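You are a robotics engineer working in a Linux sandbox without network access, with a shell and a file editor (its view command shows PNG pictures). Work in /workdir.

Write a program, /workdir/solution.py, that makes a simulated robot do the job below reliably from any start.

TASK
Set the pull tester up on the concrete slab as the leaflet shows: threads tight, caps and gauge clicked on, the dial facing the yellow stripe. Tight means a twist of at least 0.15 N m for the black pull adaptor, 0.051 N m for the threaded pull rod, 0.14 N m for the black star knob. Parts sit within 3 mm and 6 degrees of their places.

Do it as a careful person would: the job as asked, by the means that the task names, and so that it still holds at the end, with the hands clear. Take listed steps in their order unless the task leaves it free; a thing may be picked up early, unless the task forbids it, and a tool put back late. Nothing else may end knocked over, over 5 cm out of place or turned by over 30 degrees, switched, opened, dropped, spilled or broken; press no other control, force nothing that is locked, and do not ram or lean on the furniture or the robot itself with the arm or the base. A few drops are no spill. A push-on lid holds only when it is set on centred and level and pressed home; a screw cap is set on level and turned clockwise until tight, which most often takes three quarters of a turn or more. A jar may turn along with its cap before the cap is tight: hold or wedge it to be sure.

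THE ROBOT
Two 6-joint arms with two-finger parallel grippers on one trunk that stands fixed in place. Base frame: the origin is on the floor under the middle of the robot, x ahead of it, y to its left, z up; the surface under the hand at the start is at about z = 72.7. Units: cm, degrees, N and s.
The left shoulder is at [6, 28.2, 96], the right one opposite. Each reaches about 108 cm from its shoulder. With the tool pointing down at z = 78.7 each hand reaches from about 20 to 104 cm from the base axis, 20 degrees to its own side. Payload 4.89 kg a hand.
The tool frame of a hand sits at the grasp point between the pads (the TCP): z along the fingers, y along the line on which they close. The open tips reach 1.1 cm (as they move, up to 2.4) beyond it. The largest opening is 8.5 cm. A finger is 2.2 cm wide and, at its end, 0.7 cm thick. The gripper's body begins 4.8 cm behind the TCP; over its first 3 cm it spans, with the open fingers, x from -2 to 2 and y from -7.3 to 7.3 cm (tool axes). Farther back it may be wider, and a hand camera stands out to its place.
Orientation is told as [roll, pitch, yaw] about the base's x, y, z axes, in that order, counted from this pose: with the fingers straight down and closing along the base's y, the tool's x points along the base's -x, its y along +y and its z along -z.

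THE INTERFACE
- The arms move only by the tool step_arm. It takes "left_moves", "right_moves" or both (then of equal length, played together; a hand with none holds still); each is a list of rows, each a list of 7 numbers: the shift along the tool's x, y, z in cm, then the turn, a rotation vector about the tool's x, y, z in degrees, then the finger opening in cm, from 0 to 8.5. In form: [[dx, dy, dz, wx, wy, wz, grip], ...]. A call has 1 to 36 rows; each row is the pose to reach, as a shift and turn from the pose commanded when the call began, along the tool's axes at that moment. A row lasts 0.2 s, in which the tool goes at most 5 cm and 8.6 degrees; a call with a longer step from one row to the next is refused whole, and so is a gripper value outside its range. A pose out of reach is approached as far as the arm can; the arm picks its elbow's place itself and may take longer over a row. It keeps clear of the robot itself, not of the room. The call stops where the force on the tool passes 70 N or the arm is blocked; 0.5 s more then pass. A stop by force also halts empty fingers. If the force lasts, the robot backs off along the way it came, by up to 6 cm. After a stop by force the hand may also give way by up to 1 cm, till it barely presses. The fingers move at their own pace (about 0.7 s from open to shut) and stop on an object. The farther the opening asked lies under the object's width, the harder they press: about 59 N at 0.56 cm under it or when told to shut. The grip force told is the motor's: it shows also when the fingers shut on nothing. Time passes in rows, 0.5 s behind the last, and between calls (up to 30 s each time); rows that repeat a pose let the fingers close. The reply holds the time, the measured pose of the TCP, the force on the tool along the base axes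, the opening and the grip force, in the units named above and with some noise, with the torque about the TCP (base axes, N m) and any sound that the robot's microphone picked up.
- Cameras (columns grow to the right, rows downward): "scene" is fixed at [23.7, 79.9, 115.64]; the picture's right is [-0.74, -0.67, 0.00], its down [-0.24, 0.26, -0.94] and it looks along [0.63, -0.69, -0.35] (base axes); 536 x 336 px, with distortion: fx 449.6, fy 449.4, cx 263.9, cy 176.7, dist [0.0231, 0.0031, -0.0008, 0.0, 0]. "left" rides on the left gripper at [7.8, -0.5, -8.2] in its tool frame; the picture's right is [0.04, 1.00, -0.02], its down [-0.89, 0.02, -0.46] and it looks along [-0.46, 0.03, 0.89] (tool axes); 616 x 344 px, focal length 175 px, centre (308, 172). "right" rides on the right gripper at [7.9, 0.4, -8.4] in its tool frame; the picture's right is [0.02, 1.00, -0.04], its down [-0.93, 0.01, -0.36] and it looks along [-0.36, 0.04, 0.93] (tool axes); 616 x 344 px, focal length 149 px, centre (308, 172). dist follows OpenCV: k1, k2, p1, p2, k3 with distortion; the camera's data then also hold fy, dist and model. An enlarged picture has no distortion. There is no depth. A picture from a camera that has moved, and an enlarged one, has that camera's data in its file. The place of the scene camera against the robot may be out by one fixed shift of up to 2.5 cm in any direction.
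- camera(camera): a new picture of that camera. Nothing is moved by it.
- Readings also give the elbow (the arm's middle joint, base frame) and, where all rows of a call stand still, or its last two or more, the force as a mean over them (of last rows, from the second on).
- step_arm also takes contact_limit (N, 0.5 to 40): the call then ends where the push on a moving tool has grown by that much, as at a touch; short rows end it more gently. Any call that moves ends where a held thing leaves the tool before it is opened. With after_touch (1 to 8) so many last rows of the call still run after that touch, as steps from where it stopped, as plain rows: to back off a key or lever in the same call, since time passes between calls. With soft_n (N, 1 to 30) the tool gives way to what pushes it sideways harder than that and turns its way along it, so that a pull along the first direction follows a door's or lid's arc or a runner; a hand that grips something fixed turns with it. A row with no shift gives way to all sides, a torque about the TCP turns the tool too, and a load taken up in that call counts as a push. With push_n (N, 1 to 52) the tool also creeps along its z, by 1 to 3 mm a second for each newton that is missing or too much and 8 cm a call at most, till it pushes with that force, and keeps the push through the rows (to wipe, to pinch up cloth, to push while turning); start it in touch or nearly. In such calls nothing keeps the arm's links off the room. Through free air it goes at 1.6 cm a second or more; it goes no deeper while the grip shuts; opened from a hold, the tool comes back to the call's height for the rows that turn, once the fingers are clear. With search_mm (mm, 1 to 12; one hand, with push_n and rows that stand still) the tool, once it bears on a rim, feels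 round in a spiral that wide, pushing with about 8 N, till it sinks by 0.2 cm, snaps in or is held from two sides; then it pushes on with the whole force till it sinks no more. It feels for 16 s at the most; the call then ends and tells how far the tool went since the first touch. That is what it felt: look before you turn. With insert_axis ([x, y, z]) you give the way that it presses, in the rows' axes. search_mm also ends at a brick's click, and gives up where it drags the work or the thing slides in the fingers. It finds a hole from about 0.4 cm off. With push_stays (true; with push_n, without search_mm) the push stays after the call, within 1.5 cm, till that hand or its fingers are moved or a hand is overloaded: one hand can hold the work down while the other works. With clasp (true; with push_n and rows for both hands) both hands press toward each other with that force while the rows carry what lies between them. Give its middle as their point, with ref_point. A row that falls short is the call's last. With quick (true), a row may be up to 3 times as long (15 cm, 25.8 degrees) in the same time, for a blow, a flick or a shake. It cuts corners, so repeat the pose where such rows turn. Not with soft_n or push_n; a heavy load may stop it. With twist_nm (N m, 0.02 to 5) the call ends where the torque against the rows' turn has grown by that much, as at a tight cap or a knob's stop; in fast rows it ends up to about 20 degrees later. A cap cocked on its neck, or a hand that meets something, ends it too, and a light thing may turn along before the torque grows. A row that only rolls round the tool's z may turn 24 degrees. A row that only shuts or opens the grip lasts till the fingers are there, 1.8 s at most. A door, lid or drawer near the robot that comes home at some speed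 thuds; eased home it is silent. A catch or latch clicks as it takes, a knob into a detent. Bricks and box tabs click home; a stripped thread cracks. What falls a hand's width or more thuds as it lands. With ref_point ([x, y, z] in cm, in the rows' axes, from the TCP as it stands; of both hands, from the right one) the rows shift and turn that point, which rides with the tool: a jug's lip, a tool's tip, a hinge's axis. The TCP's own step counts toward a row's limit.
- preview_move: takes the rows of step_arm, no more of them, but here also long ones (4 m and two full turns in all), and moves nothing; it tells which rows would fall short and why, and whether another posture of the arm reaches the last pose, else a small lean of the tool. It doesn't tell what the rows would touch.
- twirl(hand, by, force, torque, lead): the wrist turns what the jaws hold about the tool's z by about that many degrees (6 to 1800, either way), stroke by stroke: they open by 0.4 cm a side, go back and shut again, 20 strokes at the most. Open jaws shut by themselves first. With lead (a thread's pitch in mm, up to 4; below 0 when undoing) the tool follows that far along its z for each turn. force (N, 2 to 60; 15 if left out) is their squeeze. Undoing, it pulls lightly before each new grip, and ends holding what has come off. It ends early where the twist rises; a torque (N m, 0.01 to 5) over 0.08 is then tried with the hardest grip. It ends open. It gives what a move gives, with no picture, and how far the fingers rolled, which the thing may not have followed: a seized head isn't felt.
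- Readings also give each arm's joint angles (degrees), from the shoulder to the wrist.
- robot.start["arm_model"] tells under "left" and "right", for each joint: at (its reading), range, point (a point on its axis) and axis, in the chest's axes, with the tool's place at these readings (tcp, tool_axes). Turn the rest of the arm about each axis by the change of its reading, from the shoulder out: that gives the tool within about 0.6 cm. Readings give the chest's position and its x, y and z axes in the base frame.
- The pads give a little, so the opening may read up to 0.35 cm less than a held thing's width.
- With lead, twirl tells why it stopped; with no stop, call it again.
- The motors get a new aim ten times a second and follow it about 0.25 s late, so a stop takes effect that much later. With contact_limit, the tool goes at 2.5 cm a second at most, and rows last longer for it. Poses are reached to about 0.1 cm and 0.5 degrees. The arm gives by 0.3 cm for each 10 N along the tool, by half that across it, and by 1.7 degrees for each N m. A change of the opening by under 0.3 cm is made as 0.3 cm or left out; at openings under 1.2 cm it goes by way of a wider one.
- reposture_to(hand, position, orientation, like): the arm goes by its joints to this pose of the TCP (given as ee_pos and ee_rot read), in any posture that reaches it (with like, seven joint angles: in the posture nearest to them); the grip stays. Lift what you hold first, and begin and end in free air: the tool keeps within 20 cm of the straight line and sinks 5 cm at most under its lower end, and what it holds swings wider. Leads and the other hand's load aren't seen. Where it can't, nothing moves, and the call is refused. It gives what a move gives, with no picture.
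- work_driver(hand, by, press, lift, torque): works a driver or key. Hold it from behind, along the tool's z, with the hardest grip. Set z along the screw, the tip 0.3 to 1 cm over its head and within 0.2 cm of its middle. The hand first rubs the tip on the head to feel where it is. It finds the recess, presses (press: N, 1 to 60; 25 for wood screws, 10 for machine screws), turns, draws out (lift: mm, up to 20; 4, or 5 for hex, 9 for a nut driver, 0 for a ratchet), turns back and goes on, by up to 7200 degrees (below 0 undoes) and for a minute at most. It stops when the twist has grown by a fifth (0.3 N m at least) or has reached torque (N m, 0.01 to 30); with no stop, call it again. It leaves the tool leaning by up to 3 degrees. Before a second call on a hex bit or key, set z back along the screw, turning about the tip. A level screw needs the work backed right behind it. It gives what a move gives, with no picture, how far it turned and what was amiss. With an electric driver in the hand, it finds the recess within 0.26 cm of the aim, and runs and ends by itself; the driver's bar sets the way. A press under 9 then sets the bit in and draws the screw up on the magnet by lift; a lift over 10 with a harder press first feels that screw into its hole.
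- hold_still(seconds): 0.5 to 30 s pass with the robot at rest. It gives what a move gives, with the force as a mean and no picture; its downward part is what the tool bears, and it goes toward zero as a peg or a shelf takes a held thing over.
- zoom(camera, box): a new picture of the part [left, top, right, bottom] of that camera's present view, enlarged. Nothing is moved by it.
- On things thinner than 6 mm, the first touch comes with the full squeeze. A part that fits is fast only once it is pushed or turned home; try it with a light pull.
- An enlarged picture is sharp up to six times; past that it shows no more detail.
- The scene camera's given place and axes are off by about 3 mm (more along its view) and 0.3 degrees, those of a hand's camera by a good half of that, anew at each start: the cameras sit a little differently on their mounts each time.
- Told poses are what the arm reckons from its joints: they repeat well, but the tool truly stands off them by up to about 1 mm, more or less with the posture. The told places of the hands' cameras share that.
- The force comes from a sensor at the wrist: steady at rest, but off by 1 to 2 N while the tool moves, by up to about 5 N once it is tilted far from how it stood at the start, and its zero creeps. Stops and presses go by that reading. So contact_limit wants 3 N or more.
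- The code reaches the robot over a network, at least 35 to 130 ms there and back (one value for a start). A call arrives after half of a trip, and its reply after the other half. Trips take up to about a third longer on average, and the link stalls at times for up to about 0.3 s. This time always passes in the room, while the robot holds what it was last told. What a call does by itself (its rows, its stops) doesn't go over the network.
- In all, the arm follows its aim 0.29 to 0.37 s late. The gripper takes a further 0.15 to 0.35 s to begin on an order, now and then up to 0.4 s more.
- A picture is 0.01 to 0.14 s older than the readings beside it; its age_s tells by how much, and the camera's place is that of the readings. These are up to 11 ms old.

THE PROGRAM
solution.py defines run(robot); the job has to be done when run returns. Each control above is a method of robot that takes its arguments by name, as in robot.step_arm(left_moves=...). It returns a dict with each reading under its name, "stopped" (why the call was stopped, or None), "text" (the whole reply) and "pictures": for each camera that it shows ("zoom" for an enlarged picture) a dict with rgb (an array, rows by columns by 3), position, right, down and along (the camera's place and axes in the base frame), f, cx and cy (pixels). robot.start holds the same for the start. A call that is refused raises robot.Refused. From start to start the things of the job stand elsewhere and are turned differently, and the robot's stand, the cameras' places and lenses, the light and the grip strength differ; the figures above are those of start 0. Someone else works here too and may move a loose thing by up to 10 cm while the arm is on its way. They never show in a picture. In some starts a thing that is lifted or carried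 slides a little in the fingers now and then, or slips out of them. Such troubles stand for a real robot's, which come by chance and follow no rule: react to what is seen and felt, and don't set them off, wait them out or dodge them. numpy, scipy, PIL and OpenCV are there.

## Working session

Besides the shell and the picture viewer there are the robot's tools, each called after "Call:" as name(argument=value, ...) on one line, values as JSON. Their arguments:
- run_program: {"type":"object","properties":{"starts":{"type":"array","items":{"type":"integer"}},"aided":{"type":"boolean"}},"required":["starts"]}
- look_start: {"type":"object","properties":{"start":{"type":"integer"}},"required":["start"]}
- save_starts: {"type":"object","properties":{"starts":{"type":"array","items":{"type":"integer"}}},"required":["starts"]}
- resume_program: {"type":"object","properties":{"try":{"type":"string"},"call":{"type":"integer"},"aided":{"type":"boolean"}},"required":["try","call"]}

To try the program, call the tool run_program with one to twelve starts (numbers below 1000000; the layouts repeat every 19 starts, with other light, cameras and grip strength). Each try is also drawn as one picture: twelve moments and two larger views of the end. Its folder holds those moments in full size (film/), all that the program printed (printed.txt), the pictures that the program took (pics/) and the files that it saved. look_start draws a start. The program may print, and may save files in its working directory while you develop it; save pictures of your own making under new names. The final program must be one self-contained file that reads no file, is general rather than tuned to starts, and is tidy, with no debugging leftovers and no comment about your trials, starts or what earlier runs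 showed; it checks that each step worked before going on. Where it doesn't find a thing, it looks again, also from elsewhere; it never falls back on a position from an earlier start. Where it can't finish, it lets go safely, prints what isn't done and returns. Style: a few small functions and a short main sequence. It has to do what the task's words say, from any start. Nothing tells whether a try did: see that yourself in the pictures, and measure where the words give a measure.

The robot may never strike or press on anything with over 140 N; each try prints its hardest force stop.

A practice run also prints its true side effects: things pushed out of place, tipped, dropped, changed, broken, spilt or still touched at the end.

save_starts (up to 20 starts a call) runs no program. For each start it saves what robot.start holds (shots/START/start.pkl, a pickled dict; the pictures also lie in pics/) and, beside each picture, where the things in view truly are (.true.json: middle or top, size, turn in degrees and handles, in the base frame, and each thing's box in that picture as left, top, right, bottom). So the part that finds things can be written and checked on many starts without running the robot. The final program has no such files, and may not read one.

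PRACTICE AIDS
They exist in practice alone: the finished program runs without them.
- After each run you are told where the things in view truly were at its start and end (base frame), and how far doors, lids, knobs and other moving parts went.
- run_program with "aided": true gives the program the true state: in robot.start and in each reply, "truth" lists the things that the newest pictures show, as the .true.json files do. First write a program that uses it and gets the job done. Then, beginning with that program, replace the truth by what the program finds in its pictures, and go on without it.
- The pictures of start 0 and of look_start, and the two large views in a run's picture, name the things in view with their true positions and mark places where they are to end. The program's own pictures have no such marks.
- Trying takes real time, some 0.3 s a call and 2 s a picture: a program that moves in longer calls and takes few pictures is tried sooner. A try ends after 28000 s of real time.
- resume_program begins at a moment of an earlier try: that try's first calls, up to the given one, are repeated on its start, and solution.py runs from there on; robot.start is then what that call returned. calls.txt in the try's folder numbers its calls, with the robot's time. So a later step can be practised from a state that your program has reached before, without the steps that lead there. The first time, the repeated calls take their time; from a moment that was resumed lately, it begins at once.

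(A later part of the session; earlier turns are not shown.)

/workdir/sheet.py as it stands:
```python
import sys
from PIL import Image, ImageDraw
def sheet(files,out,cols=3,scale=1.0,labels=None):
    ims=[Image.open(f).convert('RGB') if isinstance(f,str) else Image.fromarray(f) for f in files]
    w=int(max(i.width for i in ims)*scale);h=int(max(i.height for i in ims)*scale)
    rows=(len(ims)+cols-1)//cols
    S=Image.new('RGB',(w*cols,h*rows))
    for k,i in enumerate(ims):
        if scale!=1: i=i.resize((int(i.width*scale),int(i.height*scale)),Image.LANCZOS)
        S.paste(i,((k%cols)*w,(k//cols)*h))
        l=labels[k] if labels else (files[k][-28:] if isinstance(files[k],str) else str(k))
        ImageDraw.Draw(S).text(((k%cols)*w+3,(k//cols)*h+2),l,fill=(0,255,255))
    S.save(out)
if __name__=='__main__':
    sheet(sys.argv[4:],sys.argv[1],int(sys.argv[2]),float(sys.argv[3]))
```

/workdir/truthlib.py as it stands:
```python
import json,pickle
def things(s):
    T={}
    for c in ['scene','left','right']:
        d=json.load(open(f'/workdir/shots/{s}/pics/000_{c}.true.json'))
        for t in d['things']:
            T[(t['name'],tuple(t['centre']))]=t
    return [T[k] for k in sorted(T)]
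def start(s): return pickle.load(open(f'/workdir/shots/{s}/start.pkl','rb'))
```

View /workdir/v1.jpg

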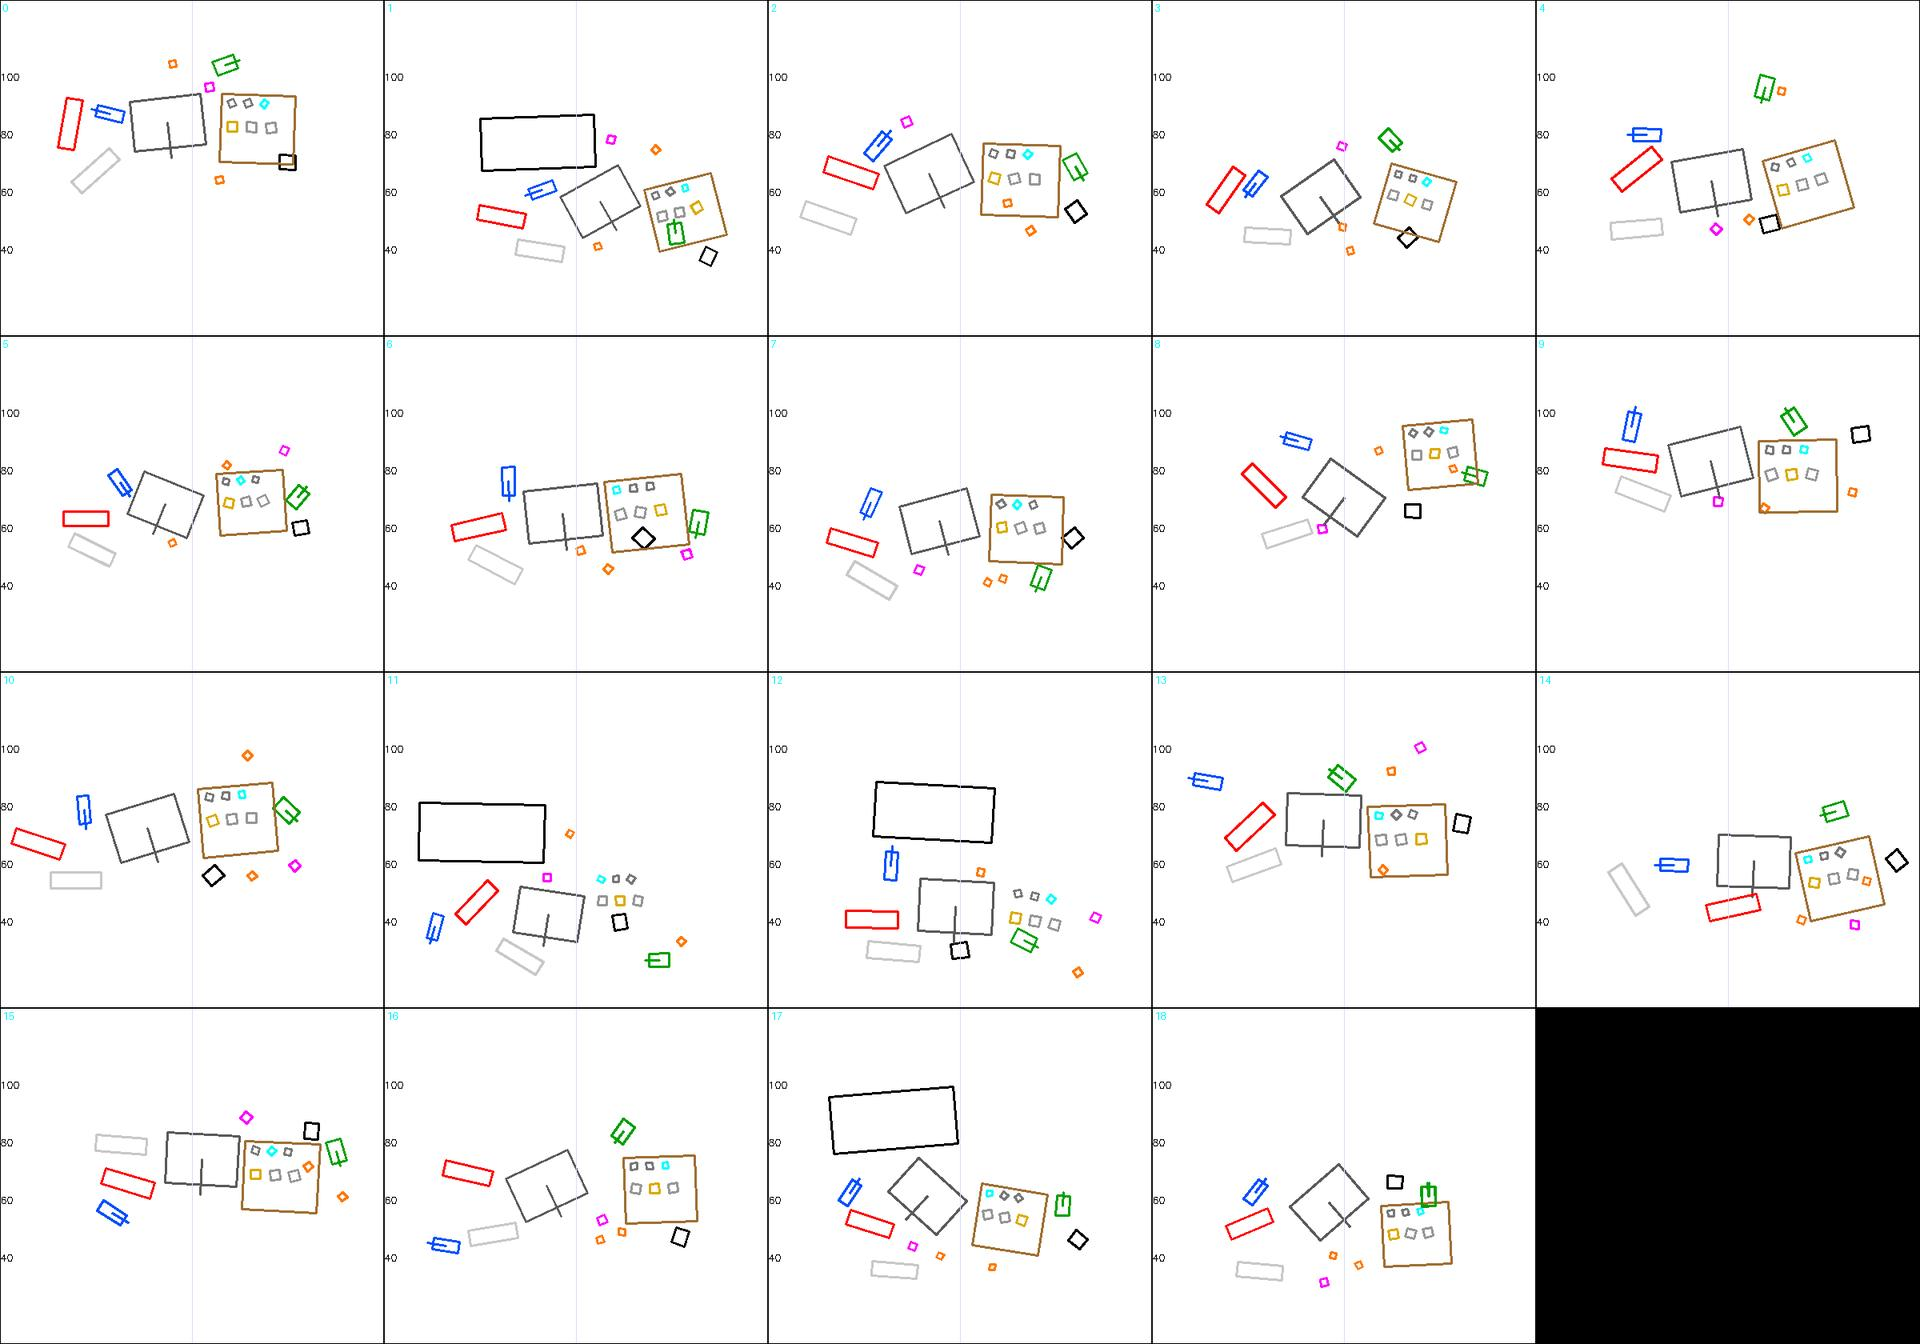

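Call:
run_program(starts=[2], aided=true)

```text
start 2: the program ran to its end; ended at 32 s after 52 calls; force stops 0; side effects: none; picture: runs/006_start2/film.png
truly, at the start (base frame, cm): tester foot plate middle [52.1, 45.7, 73.6], turned -109.0 degrees; red tester bridge middle [67.7, 37.9, 74.1], turned 71.0 degrees; blue load cell middle [77.0, 28.5, 74.5], turned 50.0 degrees; tester leg middle [74.5, -11.7, 79.8], turned 67.0 degrees; bearing washer middle [65.7, -19.0, 75.1], turned 104.0 degrees; tester leg middle [74.3, -17.6, 79.8], turned 172.0 degrees; bearing washer middle [65.5, -26.0, 75.1], turned 89.0 degrees; brass ball cage middle [65.9, -12.0, 75.1], turned -108.0 degrees; black pull adaptor middle [85.4, 18.5, 74.7], turned 22.0 degrees; threaded pull rod middle [74.2, -23.5, 81.3], turned 48.0 degrees; black star knob middle [54.3, -40.2, 74.7], turned -145.0 degrees; load gauge middle [69.9, -40.1, 74.2], turned -61.0 degrees; black leg cap middle [47.6, -24.5, 73.9], turned 123.0 degrees; black leg cap middle [57.2, -16.5, 74.9], turned -173.0 degrees; tester parts board middle [65.1, -21.1, 74.4], turned -92.0 degrees; concrete test slab middle [67.4, 10.8, 77.1], turned -65.0 degrees
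truly, at the end (base frame, cm): tester foot plate middle [52.1, 45.7, 73.6], turned -109.0 degrees; red tester bridge middle [67.7, 37.9, 74.1], turned 71.0 degrees; blue load cell middle [77.0, 28.5, 74.5], turned 50.0 degrees; tester leg middle [74.5, -11.7, 79.8], turned 67.0 degrees; bearing washer middle [65.7, -19.0, 75.1], turned 104.0 degrees; tester leg middle [74.3, -17.6, 79.8], turned 172.0 degrees; bearing washer middle [65.5, -26.0, 75.1], turned 89.0 degrees; brass ball cage middle [65.9, -12.0, 75.1], turned -108.0 degrees; black pull adaptor middle [85.4, 18.5, 74.7], turned 22.0 degrees; threaded pull rod middle [74.2, -23.5, 81.3], turned 48.0 degrees; black star knob middle [54.3, -40.2, 74.7], turned -145.0 degrees; load gauge middle [69.9, -40.1, 74.2], turned -61.0 degrees; black leg cap middle [47.6, -24.5, 73.9], turned 123.0 degrees; black leg cap middle [57.2, -16.5, 74.9], turned -173.0 degrees; concrete test slab middle [67.4, 10.8, 77.1], turned -65.0 degrees; tester parts board middle [65.1, -21.1, 74.4], turned -92.0 degrees
 right t 1.5 [ 65.96 -22.    92.03] [  0.1 -19.8  -0.1] F [0.3 0.4 0.5] T [-0.05  0.09 -0.03] gap 8.51 0.0 None
 right t 3.0 [ 61.04 -20.01  87.98] [  0.2 -40.   -0.1] F [1.7 1.4 0.6] T [-0.14  0.28 -0.14] gap 8.51 0.1 None
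 right t 5.2 [ 60.96 -19.95  95.97] [-0.4 -0.1  0.2] F [ 0.2  0.  -0.5] T [ 0.01  0.04 -0.01] gap 8.51 0.2 None
 right t 7.1 [ 76.84 -40.17  95.94] [ 0.3  0.1 -0.1] F [-0.4 -0.1 -0.4] T [ 0.   -0.03  0.  ] gap 8.51 0.0 None
 right t 8.5 [ 76.99 -40.1   84.07] [-0.1 -0.4 -0.2] F [-0.1 -0.4  0.3] T [ 0.06 -0.01  0.01] gap 8.51 0.0 None
 right t 10.9 [ 76.88 -40.1   89.97] [  0.   -0.1 -60.8] F [ 0.   0.  -0.5] T [0.   0.01 0.  ] gap 8.51 0.0 None
 right t 12.3 [ 67.91 -37.1   84.09] [  0.1 -20.  -61.3] F [ 0.5 -0.8  0.7] T [0.14 0.11 0.01] gap 8.51 0.1 None
 right t 14.9 [ 67.97 -37.08  93.92] [0.  0.3 0.3] F [-0.4 -0.5 -0.7] T [ 0.08 -0.05  0.  ] gap 8.51 0.0 None
 right t 16.3 [ 61.21 -40.17  84.  ] [ 0.3  0.  -0.3] F [0.3 0.  0.5] T [0.02 0.06 0.02] gap 8.51 0.0 None
 right t 18.3 [ 47.27 -40.25  82.21] [ -0.2 -37.4   0.3] F [1.8 1.1 1.3] T [-0.11  0.34 -0.1 ] gap 8.51 0.2 None
 right t 20.2 [ 46.29 -40.21 100.  ] [-0.1 -0.1  0. ] F [-0.1 -0.2 -0.3] T [ 0.03 -0.02  0.02] gap 8.51 0.1 None
 left t 23.2 [92.01 18.59 96.01] [-0.2 -0.3  0. ] F [ 0.   0.4 -0.3] T [-0.05  0.    0.  ] gap 8.51 0.1 None
 left t 24.9 [83.95 28.53 90.09] [0.1 0.  0. ] F [0.2 0.1 0. ] T [ 0.    0.03 -0.01] gap 8.51 0.1 None
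 left t 26.3 [74.69 37.86 87.99] [0.1 0.  0. ] F [ 0.5  0.5 -0.2] T [-0.07  0.06  0.  ] gap 8.51 0.0 None
 left t 27.9 [59.11 45.66 88.01] [ 0.1 -0.1  0. ] F [ 0.5  0.1 -0.1] T [0.   0.07 0.  ] gap 8.51 0.0 None
 left t 30.6 [74.44 10.84 98.09] [ 0.   0.2 24.9] F [ 0.4  0.  -0.3] T [-0.01  0.05  0.  ] gap 8.51 0.0 None
 left t 32.0 [67.41 10.83 88.  ] [-0.2  0.1 24.8] F [0.6 0.3 0.1] T [-0.02  0.09  0.01] gap 8.51 0.1 None
```

```bash
cd /workdir; python3 sheet.py v1.jpg 3 1.0 runs/006_start2/pics/0*_zoom.png
```

```text
(no output)
```

View /workdir/v1.jpg

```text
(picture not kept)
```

```bash
cd /workdir; python3 -c "
from truthlib import *
import numpy as np
for s in range(0,39):
    st=start(s); o=[]
    for h in ('left','right'):
        m=st['arm_model'][h];P=np.array(m['point']);A=np.array(m['axis']);n=A[1]
        ip=lambda v:np.linalg.norm(v-n*(v@n))
        c=st['pictures'][h]
        if s<3: print(P[0],ip(P[3]-P[1]),ip(P[4]-P[3]),(P[5]-P[0])@n,abs((P[6]-P[5])@A[5]),abs((np.array(m['tcp'])-P[5])@A[6]),st['chest position'])
        o+=[('dist' in c),c['rgb'].shape[:2],np.round(c['position']-st[h+'_ee_pos'],1).tolist(),np.round(c['along'],2).tolist()]
    if s<14 or o[0] or o[4]: print(s,*o,st['pictures']['scene']['rgb'].shape[:2])
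"
cat > dev/core.py <<'E'
import cv2
import numpy as np
from scipy import ndimage, optimize
from scipy.spatial.transform import Rotation

UP = np.array([0.0, 0.0, 1.0])
DOWNWARD = np.diag([-1.0, 1.0, -1.0, 1.0])


def shift(x=0.0, y=0.0, z=0.0):
    pose = np.eye(4)
    pose[:3, 3] = x, y, z
    return pose


def turn(x=0.0, y=0.0, z=0.0):
    pose = np.eye(4)
    pose[:3, :3] = Rotation.from_rotvec([x, y, z], degrees=True).as_matrix()
    return pose


def turn_of(pose):
    return Rotation.from_matrix(pose[:3, :3]).as_rotvec(degrees=True)


def carry(pose, points):
    return np.asarray(points) @ pose[:3, :3].T + pose[:3, 3]


def wrap(angle):
    return (angle + 180) % 360 - 180


def unit(v):
    return v / (np.linalg.norm(v, axis=-1, keepdims=True) + 1e-12)


def bearing(v):
    return np.degrees(np.arctan2(v[1], v[0]))


def swing(a, b):
    """The shortest turn, as a rotation vector, that takes direction a to b."""
    axis = np.cross(a, b)
    return unit(axis) * np.degrees(np.arctan2(np.linalg.norm(axis), np.dot(a, b)))


inv = np.linalg.inv
norm = np.linalg.norm


class View:
    def __init__(self, picture, mount=np.eye(4)):
        self.rgb = picture["rgb"]
        self.f, self.centre = picture["f"], np.array([picture["cx"], picture["cy"]])
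        self.told = shift(*picture["position"])
        axes = np.column_stack([picture[k] for k in ("right", "down", "along")])
        self.told[:3, :3] = Rotation.from_matrix(axes).as_matrix()
        self.pose = self.told @ mount

    def project(self, points):
        local = carry(inv(self.pose), points)
        return self.centre + self.f * local[..., :2] / np.maximum(local[..., 2:], 0.1)

    def on_level(self, pixels, z):
        flat = (np.asarray(pixels, float) - self.centre) / self.f
        rays = flat @ self.pose[:3, :2].T + self.pose[:3, 2]
        return self.pose[:3, 3] + rays * (z - self.pose[2, 3]) / rays[..., 2:]


class Hand:
    def __init__(self, robot, name):
        self.robot, self.name = robot, name
        self.side = 1 if name == "left" else -1
        self.reply = robot.start
        self.opening = 8.5
        self.mount = np.eye(4)
        if self.read("finger_gap") < 8:
            self.opening = 0 if self.read("grip_force") > 5 else float(self.read("finger_gap"))
        pic = robot.start["pictures"].get(name) or robot.camera(camera=name)["pictures"][name]
        self.lens = View(pic)
        self.lens.pose = inv(self.pose) @ self.lens.pose

    def read(self, key):
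        return np.array(self.reply[f"{self.name}_{key}"])

    @property
    def pose(self):
        roll, pitch, yaw = self.read("ee_rot")
        return shift(*self.read("ee_pos")) @ turn(z=yaw) @ turn(y=pitch) @ turn(x=roll) @ DOWNWARD

    def posture(self, pose):
        base = np.array([6.0, 42.0 * self.side, 96.0])
        x, _, z, tcp = pose[:3].T
        wrist = tcp - 24.2 * z
        out = wrist - base
        heading = np.arctan2(out[1], out[0]) + self.side * np.arcsin(min(1, 13.3 / norm(out[:2])))
        across = np.array([-np.sin(heading), np.cos(heading), 0])
        ahead = unit(np.cross(z, across))
        knuckle = wrist - 10 * ahead
        stretch = norm(knuckle + 13.3 * self.side * across - base)
        roll = np.degrees(np.arctan2(np.cross(ahead, x) @ z, -ahead @ x))
        return stretch, roll, abs(z @ across)

    def reaches(self, pose):
        stretch, roll, flat = self.posture(pose)
        return 21 < stretch < 80.5 and abs(roll) < 165 and flat < 0.9

    def step(self, rows, **options):
        rows = [[*map(float, row), float(self.opening)] for row in rows]
        self.reply = self.robot.step_arm(**{self.name + "_moves": rows}, **options)
        return self.reply["stopped"]

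    def path(self, start, goal, pace):
        ends = []
        for pose in (start, goal):
            lean = swing(-UP, pose[:3, 2])
            yaw = bearing(-(inv(turn(*lean)) @ pose)[:3, 0])
            roll = self.posture(pose)[1]
            ends.append(np.r_[pose[:3, 3], lean, roll + wrap(yaw - roll)])
        way = ends[1] - ends[0]
        count = int(max(norm(way[:3]) / pace, (norm(way[3:6]) + abs(way[6])) / 8)) + 1
        return [shift(*v[:3]) @ turn(*v[3:6]) @ turn(z=v[6]) @ DOWNWARD
                for v in np.linspace(*ends, count + 1)[1:]]

    def move(self, goal, pace=4.5, **options):
        start = self.pose
        poses = self.path(start, goal, pace)
        for first in range(0, len(poses), 20):
            steps = [inv(start) @ pose for pose in poses[first:first + 20]]
            stopped = self.step([[*s[:3, 3], *turn_of(s)] for s in steps], **options)
            if stopped:
                return stopped
            start = start @ steps[-1]
        return None

    def zoom(self, box):
        picture = self.robot.zoom(camera=self.name, box=[float(v) for v in box])["pictures"]["zoom"]
        return View(picture, self.mount)

    def look(self, point, radius):
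        local = carry(inv(self.pose), point)
        size = np.array(self.lens.rgb.shape[1::-1])
        half = radius * self.lens.f / carry(inv(self.lens.pose), local)[2]
        half = np.clip(half / size[1], 1 / 12, 0.5) * size
        middle = np.clip(self.lens.project(local), half, size - half)
        return self.zoom([*(middle - half), *(middle + half)])

    def show(s, tag=''):
        print(tag, s.name[0], 't', s.reply['time'], s.read('ee_pos'), s.read('ee_rot'), 'F', s.read('ft_force'), 'T', s.read('wrist_torque'), 'gap', s.read('finger_gap'), s.read('grip_force'), s.reply['stopped'], extra(s.reply))

def extra(r):
    return [l for l in r['text'].split('\n') if not l.startswith(('left_', 'right_', 'chest', 'time', 'left joints', 'right joints'))]
E
cat dev/core.py > solution.py; cat >> solution.py <<'E'
import pickle,time
def run(robot):
    t0=time.time()
    L,R=Hand(robot,'left'),Hand(robot,'right')
    sl=[t for t in robot.start['truth'] if 'slab' in t['name']][0]
    c=np.array(sl['centre']); c[2]=sl['foot_top_z'][1]
    D={'truth':robot.start['truth'],'survey':[],'cal':{'left':[],'right':[]}}
    def pk(v,H): return dict(rgb=v.rgb,f=v.f,cx=v.centre[0],cy=v.centre[1],position=v.told[:3,3],right=v.told[:3,0],down=v.told[:3,1],along=v.told[:3,2],tool=H.pose,hand=H.name)
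    park=lambda H:H.move(shift(50,c[1]+H.side*38,108)@DOWNWARD)
    park(L);park(R)
    for H,ys in ((L,(32,9)),(R,(-38,-14))):
        for k,y in enumerate(ys):
            for x in (-16,2,20)[::1-2*k]:
                p=np.array([c[0]+x,c[1]+y,107]);tilt=0
                while not H.reaches(shift(*p)@turn(y=-tilt)@DOWNWARD) and tilt<30:
                    if p[0]>60: p[0]-=0.6;tilt+=1
                    else: p[0]+=1
                st=H.move(shift(*p)@turn(y=-tilt)@DOWNWARD)
                if st or norm(H.pose[:3,3]-p)>0.3: H.show(str(p))
                D['survey'].append(pk(H.zoom([129,0,487,200]),H))
        for yaw,h,off in ((0,18,4),(-100,8,3),(-10,7,0),(80,9,4),(130,7,2)):
            g=shift(*c)@turn(z=yaw-H.side*15)@shift(off,0,h)@DOWNWARD
            H.move(g); H.show('cal')
            print(np.round(H.posture(H.pose),1),H.read('joint angles'))
            if yaw==-10:
                for i in range(3):
                    e=inv(g)@H.pose; print('  err',np.round(e[:3,3],3),np.round(turn_of(e),2)); H.move(g)
            D['cal'][H.name].append(pk(H.look(c,5.5),H))
        H.move(shift(*c[:2],105)@DOWNWARD)
        park(H)
    pickle.dump(D,open('data.pkl','wb'))
    print('real',time.time()-t0)
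E
```

```text
[ 6. 42.  0.] 42.50269683159985 39.197084069865426 -13.395192000000002 10.007051000000004 24.203011999999998 [0.02, -0.02, 96.0]
[  6. -42.   0.] 42.50355969515757 39.20228782505606 13.402287999999999 10.003058 24.196906 [0.02, -0.02, 96.0]
0 False (344, 616) [-7.8, -0.6, 8.2] [0.46, 0.03, -0.89] False (344, 616) [-7.9, 0.3, 8.3] [0.36, 0.04, -0.93] (336, 536)
[ 6. 42.  0.] 42.49740624153909 39.19652646310871 -13.400269999999997 10.005254 24.204059000000004 [0.01, 0.01, 96.01]
[  6. -42.   0.] 42.495844700631686 39.19517532078372 13.401163 10.000625999999999 24.210970000000003 [0.01, 0.01, 96.01]
1 False (344, 616) [-7.8, -0.3, 8.6] [0.44, -0.02, -0.9] False (344, 616) [-8.1, -0.2, 8.2] [0.45, 0.04, -0.89] (336, 536)
[ 6. 42.  0.] 42.5020543794898 39.201767769429566 -13.396272999999999 10.004969999999998 24.20352 [0.02, 0.0, 96.0]
[  6. -42.   0.] 42.49911931916894 39.20853733552854 13.395078 9.998144999999994 24.202237 [0.02, 0.0, 96.0]
2 False (344, 616) [-7.6, 0.3, 8.5] [0.41, 0.04, -0.91] False (344, 616) [-7.7, -0.1, 8.7] [0.48, -0.06, -0.88] (336, 536)
3 False (344, 616) [-8.0, -0.5, 8.4] [0.5, 0.06, -0.87] False (344, 616) [-7.7, -0.6, 8.1] [0.5, -0.0, -0.86] (336, 536)
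4 False (344, 616) [-7.8, -0.6, 7.9] [0.39, -0.05, -0.92] False (344, 616) [-7.4, -0.1, 8.3] [0.5, 0.03, -0.87] (336, 536)
5 False (344, 616) [-7.3, 0.1, 8.2] [0.41, -0.04, -0.91] False (344, 616) [-7.5, -0.1, 8.2] [0.48, -0.01, -0.88] (336, 536)
6 False (344, 616) [-7.6, 0.0, 8.1] [0.44, -0.04, -0.9] False (344, 616) [-8.5, -0.4, 8.5] [0.38, -0.03, -0.93] (336, 536)
7 False (344, 616) [-8.1, -0.4, 8.5] [0.45, -0.03, -0.89] False (344, 616) [-7.9, -0.1, 8.5] [0.38, -0.03, -0.92] (336, 536)
8 False (344, 616) [-7.8, -0.7, 8.3] [0.47, -0.03, -0.88] False (344, 616) [-8.5, -0.5, 8.4] [0.48, 0.02, -0.88] (336, 536)
9 False (344, 616) [-8.4, -0.2, 8.6] [0.45, -0.06, -0.89] False (344, 616) [-8.2, -0.1, 8.1] [0.49, 0.04, -0.87] (336, 536)
10 False (344, 616) [-8.2, -0.3, 8.5] [0.4, -0.02, -0.91] False (344, 616) [-8.0, 0.2, 8.5] [0.5, -0.0, -0.87] (336, 536)
11 False (344, 616) [-8.0, -0.1, 8.4] [0.37, -0.01, -0.93] False (344, 616) [-7.8, 0.1, 8.4] [0.39, -0.06, -0.92] (336, 536)
12 False (344, 616) [-7.7, 0.3, 8.4] [0.36, 0.06, -0.93] False (344, 616) [-7.7, 0.4, 8.0] [0.36, 0.02, -0.93] (336, 536)
13 False (344, 616) [-7.5, 0.2, 8.3] [0.47, -0.02, -0.88] False (344, 616) [-7.8, -0.5, 8.5] [0.49, -0.02, -0.87] (336, 536)
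```

Call:
run_program(starts=[2,0,11], aided=true)

```text
start 2: the program ran to its end; ended at 72 s after 56 calls; force stops 0; side effects: none; picture: runs/007_start2/film.png
truly, at the start (base frame, cm): tester foot plate middle [52.1, 45.7, 73.6], turned -109.0 degrees; red tester bridge middle [67.7, 37.9, 74.1], turned 71.0 degrees; blue load cell middle [77.0, 28.5, 74.5], turned 50.0 degrees; tester leg middle [74.5, -11.7, 79.8], turned 67.0 degrees; bearing washer middle [65.7, -19.0, 75.1], turned 104.0 degrees; tester leg middle [74.3, -17.6, 79.8], turned 172.0 degrees; bearing washer middle [65.5, -26.0, 75.1], turned 89.0 degrees; brass ball cage middle [65.9, -12.0, 75.1], turned -108.0 degrees; black pull adaptor middle [85.4, 18.5, 74.7], turned 22.0 degrees; threaded pull rod middle [74.2, -23.5, 81.3], turned 48.0 degrees; black star knob middle [54.3, -40.2, 74.7], turned -145.0 degrees; load gauge middle [69.9, -40.1, 74.2], turned -61.0 degrees; black leg cap middle [47.6, -24.5, 73.9], turned 123.0 degrees; black leg cap middle [57.2, -16.5, 74.9], turned -173.0 degrees; tester parts board middle [65.1, -21.1, 74.4], turned -92.0 degrees; concrete test slab middle [67.4, 10.8, 77.1], turned -65.0 degrees
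truly, at the end (base frame, cm): tester foot plate middle [52.1, 45.7, 73.6], turned -109.0 degrees; red tester bridge middle [67.7, 37.9, 74.1], turned 71.0 degrees; blue load cell middle [77.0, 28.5, 74.5], turned 50.0 degrees; tester leg middle [74.5, -11.7, 79.8], turned 67.0 degrees; bearing washer middle [65.7, -19.0, 75.1], turned 104.0 degrees; tester leg middle [74.3, -17.6, 79.8], turned 172.0 degrees; bearing washer middle [65.5, -26.0, 75.1], turned 89.0 degrees; brass ball cage middle [65.9, -12.0, 75.1], turned -108.0 degrees; black pull adaptor middle [85.4, 18.5, 74.7], turned 22.0 degrees; threaded pull rod middle [74.2, -23.5, 81.3], turned 48.0 degrees; black star knob middle [54.3, -40.2, 74.7], turned -145.0 degrees; load gauge middle [69.9, -40.1, 74.2], turned -61.0 degrees; black leg cap middle [47.6, -24.5, 73.9], turned 123.0 degrees; black leg cap middle [57.2, -16.5, 74.9], turned -173.0 degrees; tester parts board middle [65.1, -21.1, 74.4], turned -92.0 degrees
cal l t 17.8 [71.3   9.66 99.22] [ -0.2   0.  -15.1] F [-0.5  0.1  0.4] T [-0.02 -0.06  0.  ] gap 8.51 0.1 None []
[67.5  0.7  0. ] [ 15.7  33.2   0.   68.8 102.   89.8   0.6]
cal l t 21.2 [66.12  8.16 89.18] [-1.000e-01  0.000e+00 -1.151e+02] F [0.3 0.  0.2] T [0.01 0.04 0.01] gap 8.51 0.1 None []
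[ 60.3 -96.8   0. ] [ 18.2  32.8   0.   85.  117.7  90.  -96.9]
cal l t 24.4 [67.37 10.78 88.23] [ -0.1   0.1 -24.9] F [ 0.1 -0.1  0. ] T [0.01 0.02 0.02] gap 8.51 0.1 None []
[59.9 -9.1  0. ] [ 15.7  33.3   0.   85.8 119.   89.9  -9.2]
  err [ 0.019 -0.031 -0.03 ] [ 0.1  0.1 -0.1]
  err [ 0.015 -0.04  -0.03 ] [-0.2 -0.3 -0. ]
  err [ 0.001 -0.022  0.07 ] [ 0.1  0.1 -0. ]
cal l t 30.3 [69.09 14.45 90.19] [ 0.   0.1 64.8] F [ 0.3  0.1 -0.2] T [-0.03  0.03  0.  ] gap 8.51 0.1 None []
[60.4 77.2  0. ] [ 12.3  32.    0.   84.8 116.8  89.9  77.1]
cal l t 32.4 [66.5  12.59 88.21] [ -0.3  -0.3 115.2] F [0.5 0.3 0.2] T [-0.04  0.08  0.01] gap 8.51 0.1 None []
[ 58.3 129.9   0. ] [ 14.6  31.4   0.   89.1 120.5  90.4 129.8]
cal r t 50.2 [71.31 11.82 99.17] [-0.1  0.  15. ] F [-0.6  0.  -0.4] T [ 0.   -0.1   0.01] gap 8.51 0.1 None []
[ 78.5 -15.5   0. ] [30.4 54.2  0.  32.1 86.2 90.1 15.5]
cal r t 53.6 [67.63  7.79 89.21] [ -0.2   0.  -85.2] F [-0.3 -0.1  0. ] T [ 0.02 -0.03  0.01] gap 8.51 0.1 None []
[  70.4 -114.4    0. ] [ 29.2  46.4   0.   61.2 107.5  89.9 114.3]
cal r t 56.7 [67.45 10.84 88.2 ] [ 0.1 -0.1  5.1] F [-0.3 -0.5  0.1] T [ 0.07 -0.04  0.  ] gap 8.51 0.0 None []
[ 71.8 -26.1   0. ] [ 31.2  49.5   0.   57.1 106.7  90.   26.1]
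  err [-0.053  0.035  0.   ] [-0.1 -0.1 -0.1]
  err [ 0.005 -0.06   0.   ] [-0.1 -0.1 -0. ]
  err [0.017 0.032 0.   ] [-0.1 -0.1 -0. ]
cal r t 62.7 [67.1  14.76 90.24] [ 0.1  0.  95. ] F [-0.6 -0.3 -0.2] T [ 0.03 -0.09 -0.01] gap 8.51 0.1 None []
[74.7 61.3  0. ] [ 33.7  52.8   0.   47.9 100.6  90.  -61.3]
cal r t 64.9 [65.79 11.97 88.13] [ -0.2  -0.2 144.8] F [0.  0.1 0.1] T [-0.01  0.03  0.01] gap 8.51 0.0 None []
[ 71.3 112.3   0. ] [  32.4   48.7    0.    58.7  107.5   89.7 -112.3]
real 65.60144877433777

start 0: the program ran to its end; ended at 66 s after 56 calls; force stops 0; side effects: none; picture: runs/007_start0/film.png
truly, at the start (base frame, cm): tester foot plate middle [68.5, 33.5, 73.3], turned 132.0 degrees; red tester bridge middle [84.7, 42.2, 73.8], turned 170.0 degrees; blue load cell middle [88.2, 28.5, 74.1], turned 166.0 degrees; tester leg middle [92.0, -13.8, 79.1], turned 112.0 degrees; bearing washer middle [83.6, -20.7, 74.7], turned -93.0 degrees; tester leg middle [91.9, -19.4, 79.1], turned 110.0 degrees; bearing washer middle [83.4, -27.4, 74.7], turned 95.0 degrees; brass ball cage middle [83.8, -14.0, 74.7], turned -89.0 degrees; black pull adaptor middle [97.6, -6.1, 74.3], turned 5.0 degrees; threaded pull rod middle [91.7, -25.1, 80.6], turned 53.0 degrees; black star knob middle [71.4, -33.2, 75.3], turned -92.0 degrees; load gauge middle [105.1, -11.6, 73.8], turned 20.0 degrees; black leg cap middle [65.3, -9.6, 73.6], turned 97.0 degrees; black leg cap middle [105.5, 6.6, 73.6], turned -83.0 degrees; concrete test slab middle [85.1, 8.4, 76.6], turned -84.0 degrees; tester parts board middle [83.0, -22.7, 74.1], turned -92.0 degrees
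truly, at the end (base frame, cm): tester foot plate middle [68.5, 33.5, 73.3], turned 132.0 degrees; red tester bridge middle [84.7, 42.2, 73.8], turned 170.0 degrees; blue load cell middle [88.2, 28.5, 74.1], turned 166.0 degrees; tester leg middle [92.0, -13.8, 79.1], turned 112.0 degrees; bearing washer middle [83.6, -20.7, 74.7], turned -93.0 degrees; tester leg middle [91.9, -19.4, 79.1], turned 110.0 degrees; bearing washer middle [83.4, -27.4, 74.7], turned 95.0 degrees; brass ball cage middle [83.8, -14.0, 74.7], turned -89.0 degrees; black pull adaptor middle [97.6, -6.1, 74.3], turned 5.0 degrees; threaded pull rod middle [91.7, -25.1, 80.6], turned 53.0 degrees; black star knob middle [71.4, -33.2, 75.3], turned -92.0 degrees; load gauge middle [105.1, -11.6, 73.8], turned 20.0 degrees; black leg cap middle [65.3, -9.6, 73.6], turned 97.0 degrees; black leg cap middle [105.5, 6.6, 73.6], turned -83.0 degrees
 None []
[ 76.8 -98.9   0. ] [ 16.1  58.2   0.   40.   98.1  90.4 -99. ]
cal l t 23.4 [85.06  8.35 87.42] [ -0.4   0.  -25. ] F [0.3 0.8 1. ] T [-0.11  0.03  0.01] gap 8.53 0.1 None []
[ 76.5 -11.    0. ] [ 14.   58.5   0.   41.1  99.5  89.7 -11. ]
  err [ 0.015 -0.062  0.08 ] [0.4 0.  0. ]
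  err [-0.005  0.036 -0.03 ] [-0.1 -0.1 -0. ]
  err [-0.005  0.036 -0.03 ] [-0.1 -0.1 -0. ]
cal l t 29.4 [86.83 12.02 89.44] [-0.1  0.2 65.1] F [-0.2  1.  -0.4] T [-0.12 -0.04  0.01] gap 8.53 0.1 None []
[77.2 76.5  0. ] [11.4 58.4  0.  38.3 96.8 89.8 76.5]
cal l t 31.6 [84.2  10.29 87.48] [ 1.000e-01 -2.000e-01  1.151e+02] F [0.3 0.2 0.2] T [ 0.    0.05 -0.01] gap 8.53 0.1 None []
[ 75.1 128.1   0. ] [ 13.   55.6   0.   46.6 102.   90.1 128.1]
cal r t 50.8 [ 80.48   3.16 101.87] [ 0.2 -0.1  8.7] F [0.2 0.3 0.4] T [-0.07  0.01  0.  ] gap 8.53 0.1 None ['right hand out of reach, approached as far as the arm can: row 4 (row 4: joint 3 at its end (1 is at the shoulder); short by 2.4 cm and 1.0 degrees)']
[ 81.7 -13.7   0. ] [22.3 67.9  0.   1.1 69.1 89.8 13.6]
cal r t 53.2 [82.78  4.15 95.12] [  0.6  -0.1 -38. ] F [ 0.3  0.1 -0.1] T [-0.02  0.04 -0.02] gap 8.53 0.0 None ['right hand out of reach, approached as far as the arm can: row 7 (row 7: joint 3 at its end (1 is at the shoulder); short by 1.3 cm and 8.0 degrees)']
[ 81.7 -60.4   0. ] [22.4 72.2  0.   2.6 75.4 89.8 60.3]
cal r t 54.4 [82.94  4.7  93.86] [  0.7  -0.2 -30.7] F [0.3 0.  0. ] T [0.01 0.04 0.01] gap 8.53 0.0 None ['right hand out of reach, approached as far as the arm can: row 2 (row 2: joint 3 at its end (1 is at the shoulder); short by 1.6 cm and 7.0 degrees)']
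[ 81.7 -53.4   0. ] [22.6 73.9  0.   1.1 75.7 89.7 53.4]
  err [ 2.474 -3.498 -6.36 ] [-0.61 -0.41 35.7 ]
  err [ 2.342 -3.128 -5.62 ] [-0.7  -0.51 31.8 ]
  err [ 2.198 -2.869 -5.   ] [-0.88 -0.64 28.8 ]
cal r t 58.5 [83.19  6.04 91.64] [  1.   -1.1 -12.3] F [ 0.4 -0.1  0.1] T [0.01 0.05 0.02] gap 8.53 0.2 None ['right hand out of reach, approached as far as the arm can: row 2 (row 2: joint 3 at its end (1 is at the shoulder); short by 0.6 cm and 8.0 degrees)']
[ 81.7 -35.7   0. ] [23.4 75.6  0.   1.1 78.2 89.8 35.7]
cal r t 60.3 [83.06  6.68 90.61] [ 0.2 -1.4 23. ] F [0.6 0.1 0. ] T [-0.03  0.08  0.01] gap 8.53 0.0 None ['right hand out of reach, approached as far as the arm can: row 5 (row 5: joint 3 at its end (1 is at the shoulder); short by 0.3 cm and 4.0 degrees)']
[81.7 -0.8  0. ] [23.8 75.4  0.   3.  79.9 89.8  0.7]
real 62.08700108528137

start 11: the program ran to its end; ended at 73 s after 56 calls; force stops 0; side effects: none; picture: runs/007_start11/film.png
truly, at the start (base frame, cm): tester foot plate middle [28.9, 19.5, 73.2], turned -121.0 degrees; red tester bridge middle [47.8, 34.5, 73.6], turned -44.0 degrees; blue load cell middle [39.2, 48.9, 74.0], turned -106.0 degrees; tester leg middle [55.9, -19.1, 78.6], turned -125.0 degrees; bearing washer middle [48.3, -9.3, 74.5], turned -91.0 degrees; tester leg middle [55.9, -13.9, 78.6], turned -89.0 degrees; bearing washer middle [48.4, -21.5, 74.5], turned 79.0 degrees; brass ball cage middle [48.4, -15.4, 74.5], turned -89.0 degrees; black pull adaptor middle [56.3, 10.0, 74.2], turned 178.0 degrees; threaded pull rod middle [55.8, -8.7, 79.9], turned 151.0 degrees; black star knob middle [40.9, -15.3, 75.0], turned 9.0 degrees; load gauge middle [27.7, -28.9, 73.7], turned -179.0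 degrees; black leg cap middle [71.6, 2.1, 73.5], turned 59.0 degrees; black leg cap middle [34.2, -36.6, 73.5], turned -135.0 degrees; concrete test slab middle [43.6, 9.5, 76.2], turned -99.0 degrees; pull tester leaflet middle [71.9, 32.7, 86.4], turned -91.0 degrees
truly, at the end (base frame, cm): tester foot plate middle [28.9, 19.5, 73.2], turned -121.0 degrees; red tester bridge middle [47.8, 34.5, 73.6], turned -44.0 degrees; blue load cell middle [39.2, 48.9, 74.0], turned -106.0 degrees; tester leg middle [55.9, -19.1, 78.6], turned -125.0 degrees; bearing washer middle [48.3, -9.3, 74.5], turned -91.0 degrees; tester leg middle [55.9, -13.9, 78.6], turned -89.0 degrees; bearing washer middle [48.4, -21.5, 74.5], turned 79.0 degrees; brass ball cage middle [48.4, -15.4, 74.5], turned -89.0 degrees; black pull adaptor middle [56.3, 10.0, 74.2], turned 178.0 degrees; threaded pull rod middle [55.8, -8.7, 79.9], turned 151.0 degrees; black star knob middle [40.9, -15.3, 75.0], turned 9.0 degrees; load gauge middle [27.7, -28.9, 73.7], turned -179.0 degrees; black leg cap middle [71.6, 2.1, 73.5], turned 59.0 degrees; black leg cap middle [34.2, -36.6, 73.5], turned -135.0 degrees; tester parts board middle [47.9, -17.3, 73.9], turned -89.0 degrees; pull tester leaflet middle [71.9, 32.7, 86.4], turned -91.0 degrees
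cal l t 17.0 [47.42  8.53 97.82] [ -0.1   0.3 -14.9] F [-0.1  0.1  0.3] T [ 0.   -0.01  0.01] gap 8.5 0.0 None []
[49.1  9.5  0. ] [ 24.3   7.9   0.  106.2 113.9  89.9   9.4]
cal l t 20.3 [42.37  6.72 87.78] [   0.     0.  -115.2] F [ 0.   0.3 -0.4] T [-0.05  0.    0.01] gap 8.5 0.0 None []
[ 42.  -86.3   0. ] [ 28.8  12.4   0.  118.2 130.6  90.  -86.4]
cal l t 23.4 [43.54  9.5  86.76] [ -0.1  -0.2 -24.6] F [-0.4  0.  -0.2] T [ 0.   -0.05  0.03] gap 8.5 0.1 None []
[40.6  0.7  0. ] [ 25.2  12.2   0.  120.6 132.9  89.9   0.6]
  err [ 0.054 -0.025  0.04 ] [ 0.1 -0.2 -0.4]
  err [0.011 0.094 0.01 ] [ 0.1 -0.2  0.3]
  err [-0.038 -0.082 -0.07 ] [-0.2  0.2 -0.2]
cal l t 29.0 [45.33 13.11 88.79] [-0.3  0.  65.4] F [-0.4  0.4  0.4] T [-0.07 -0.07  0.02] gap 8.5 0.1 None []
[40.5 85.9  0. ] [ 20.3   9.    0.  120.7 129.9  90.   85.7]
cal l t 31.2 [42.74 11.37 86.8 ] [  0.    0.2 114.9] F [-0.4  0.2  0.1] T [-0.03 -0.05  0.01] gap 8.5 0.0 None []
[ 38.9 138.5   0. ] [ 23.5   9.9   0.  123.4 133.4  89.9 138.4]
cal r t 51.9 [47.38 10.47 97.6 ] [ 0.   0.4 14.8] F [-0.1 -0.1  0.2] T [ 0.03 -0.03 -0.01] gap 8.5 0.1 None []
[ 61.3 -25.4   0. ] [ 40.1  25.7   0.   82.7 108.1  89.8  25.3]
cal r t 55.2 [43.97  6.6  87.8 ] [  0.1   0.1 -85. ] F [-0.5 -0.1  0. ] T [ 0.03 -0.05  0.01] gap 8.5 0.0 None []
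[  52.6 -124.5    0. ] [ 39.4  25.1   0.  100.  125.2  89.9 124.4]
cal r t 58.4 [43.57  9.45 86.8 ] [0.  0.1 5.3] F [-0.5 -0.4  0.3] T [ 0.05 -0.07  0.  ] gap 8.5 0.1 None []
[ 54.4 -36.5   0. ] [ 41.7  28.3   0.   96.5 124.8  90.   36.4]
  err [ 0.034 -0.047  0.   ] [ 0.   0.1 -0.3]
  err [ 0.033 -0.037 -0.02 ] [0.  0.  0.3]
  err [-0.052  0.016 -0.04 ] [ 0.   0.1 -0.2]
cal r t 64.1 [43.33 13.52 88.81] [-0.1  0.2 94.7] F [-0.2 -0.4  0.2] T [ 0.05 -0.04 -0.03] gap 8.5 0.0 None []
[58.2 50.   0. ] [ 44.6  30.6   0.   89.4 119.9  90.2 -50.1]
cal r t 66.4 [41.92 10.69 86.8 ] [-1.000e-01  1.000e-01  1.452e+02] F [-0.3  0.3  0.3] T [-0.05 -0.03 -0.01] gap 8.5 0.1 None []
[ 54.4 101.5   0. ] [  43.6   28.3    0.    96.6  125.    90.  -101.6]
real 64.8541955947876
```

```bash
cd /workdir; ls runs; cat runs/*7_start2/printed.txt
```

```text
002_start0
003_start0
004_start0
006_start2
007_start0
007_start11
007_start2
cal l t 17.8 [71.3   9.66 99.22] [ -0.2   0.  -15.1] F [-0.5  0.1  0.4] T [-0.02 -0.06  0.  ] gap 8.51 0.1 None []
[67.5  0.7  0. ] [ 15.7  33.2   0.   68.8 102.   89.8   0.6]
cal l t 21.2 [66.12  8.16 89.18] [-1.000e-01  0.000e+00 -1.151e+02] F [0.3 0.  0.2] T [0.01 0.04 0.01] gap 8.51 0.1 None []
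[ 60.3 -96.8   0. ] [ 18.2  32.8   0.   85.  117.7  90.  -96.9]
cal l t 24.4 [67.37 10.78 88.23] [ -0.1   0.1 -24.9] F [ 0.1 -0.1  0. ] T [0.01 0.02 0.02] gap 8.51 0.1 None []
[59.9 -9.1  0. ] [ 15.7  33.3   0.   85.8 119.   89.9  -9.2]
  err [ 0.019 -0.031 -0.03 ] [ 0.1  0.1 -0.1]
  err [ 0.015 -0.04  -0.03 ] [-0.2 -0.3 -0. ]
  err [ 0.001 -0.022  0.07 ] [ 0.1  0.1 -0. ]
cal l t 30.3 [69.09 14.45 90.19] [ 0.   0.1 64.8] F [ 0.3  0.1 -0.2] T [-0.03  0.03  0.  ] gap 8.51 0.1 None []
[60.4 77.2  0. ] [ 12.3  32.    0.   84.8 116.8  89.9  77.1]
cal l t 32.4 [66.5  12.59 88.21] [ -0.3  -0.3 115.2] F [0.5 0.3 0.2] T [-0.04  0.08  0.01] gap 8.51 0.1 None []
[ 58.3 129.9   0. ] [ 14.6  31.4   0.   89.1 120.5  90.4 129.8]
cal r t 50.2 [71.31 11.82 99.17] [-0.1  0.  15. ] F [-0.6  0.  -0.4] T [ 0.   -0.1   0.01] gap 8.51 0.1 None []
[ 78.5 -15.5   0. ] [30.4 54.2  0.  32.1 86.2 90.1 15.5]
cal r t 53.6 [67.63  7.79 89.21] [ -0.2   0.  -85.2] F [-0.3 -0.1  0. ] T [ 0.02 -0.03  0.01] gap 8.51 0.1 None []
[  70.4 -114.4    0. ] [ 29.2  46.4   0.   61.2 107.5  89.9 114.3]
cal r t 56.7 [67.45 10.84 88.2 ] [ 0.1 -0.1  5.1] F [-0.3 -0.5  0.1] T [ 0.07 -0.04  0.  ] gap 8.51 0.0 None []
[ 71.8 -26.1   0. ] [ 31.2  49.5   0.   57.1 106.7  90.   26.1]
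  err [-0.053  0.035  0.   ] [-0.1 -0.1 -0.1]
  err [ 0.005 -0.06   0.   ] [-0.1 -0.1 -0. ]
  err [0.017 0.032 0.   ] [-0.1 -0.1 -0. ]
cal r t 62.7 [67.1  14.76 90.24] [ 0.1  0.  95. ] F [-0.6 -0.3 -0.2] T [ 0.03 -0.09 -0.01] gap 8.51 0.1 None []
[74.7 61.3  0. ] [ 33.7  52.8   0.   47.9 100.6  90.  -61.3]
cal r t 64.9 [65.79 11.97 88.13] [ -0.2  -0.2 144.8] F [0.  0.1 0.1] T [-0.01  0.03  0.01] gap 8.51 0.0 None []
[ 71.3 112.3   0. ] [  32.4   48.7    0.    58.7  107.5   89.7 -112.3]
real 65.60144877433777
```

```bash
cd /workdir; ls runs/007_start11; python3 -c "
import pickle
from sheet import sheet
D=pickle.load(open('runs/007_start11/data.pkl','rb'))
sheet([p['rgb'] for p in D['survey']+D['cal']['left'][:4]],'v1.jpg',4,0.75)
"
```

```text
calls.txt
data.pkl
film
film.png
pics
printed.txt
solution.py
```

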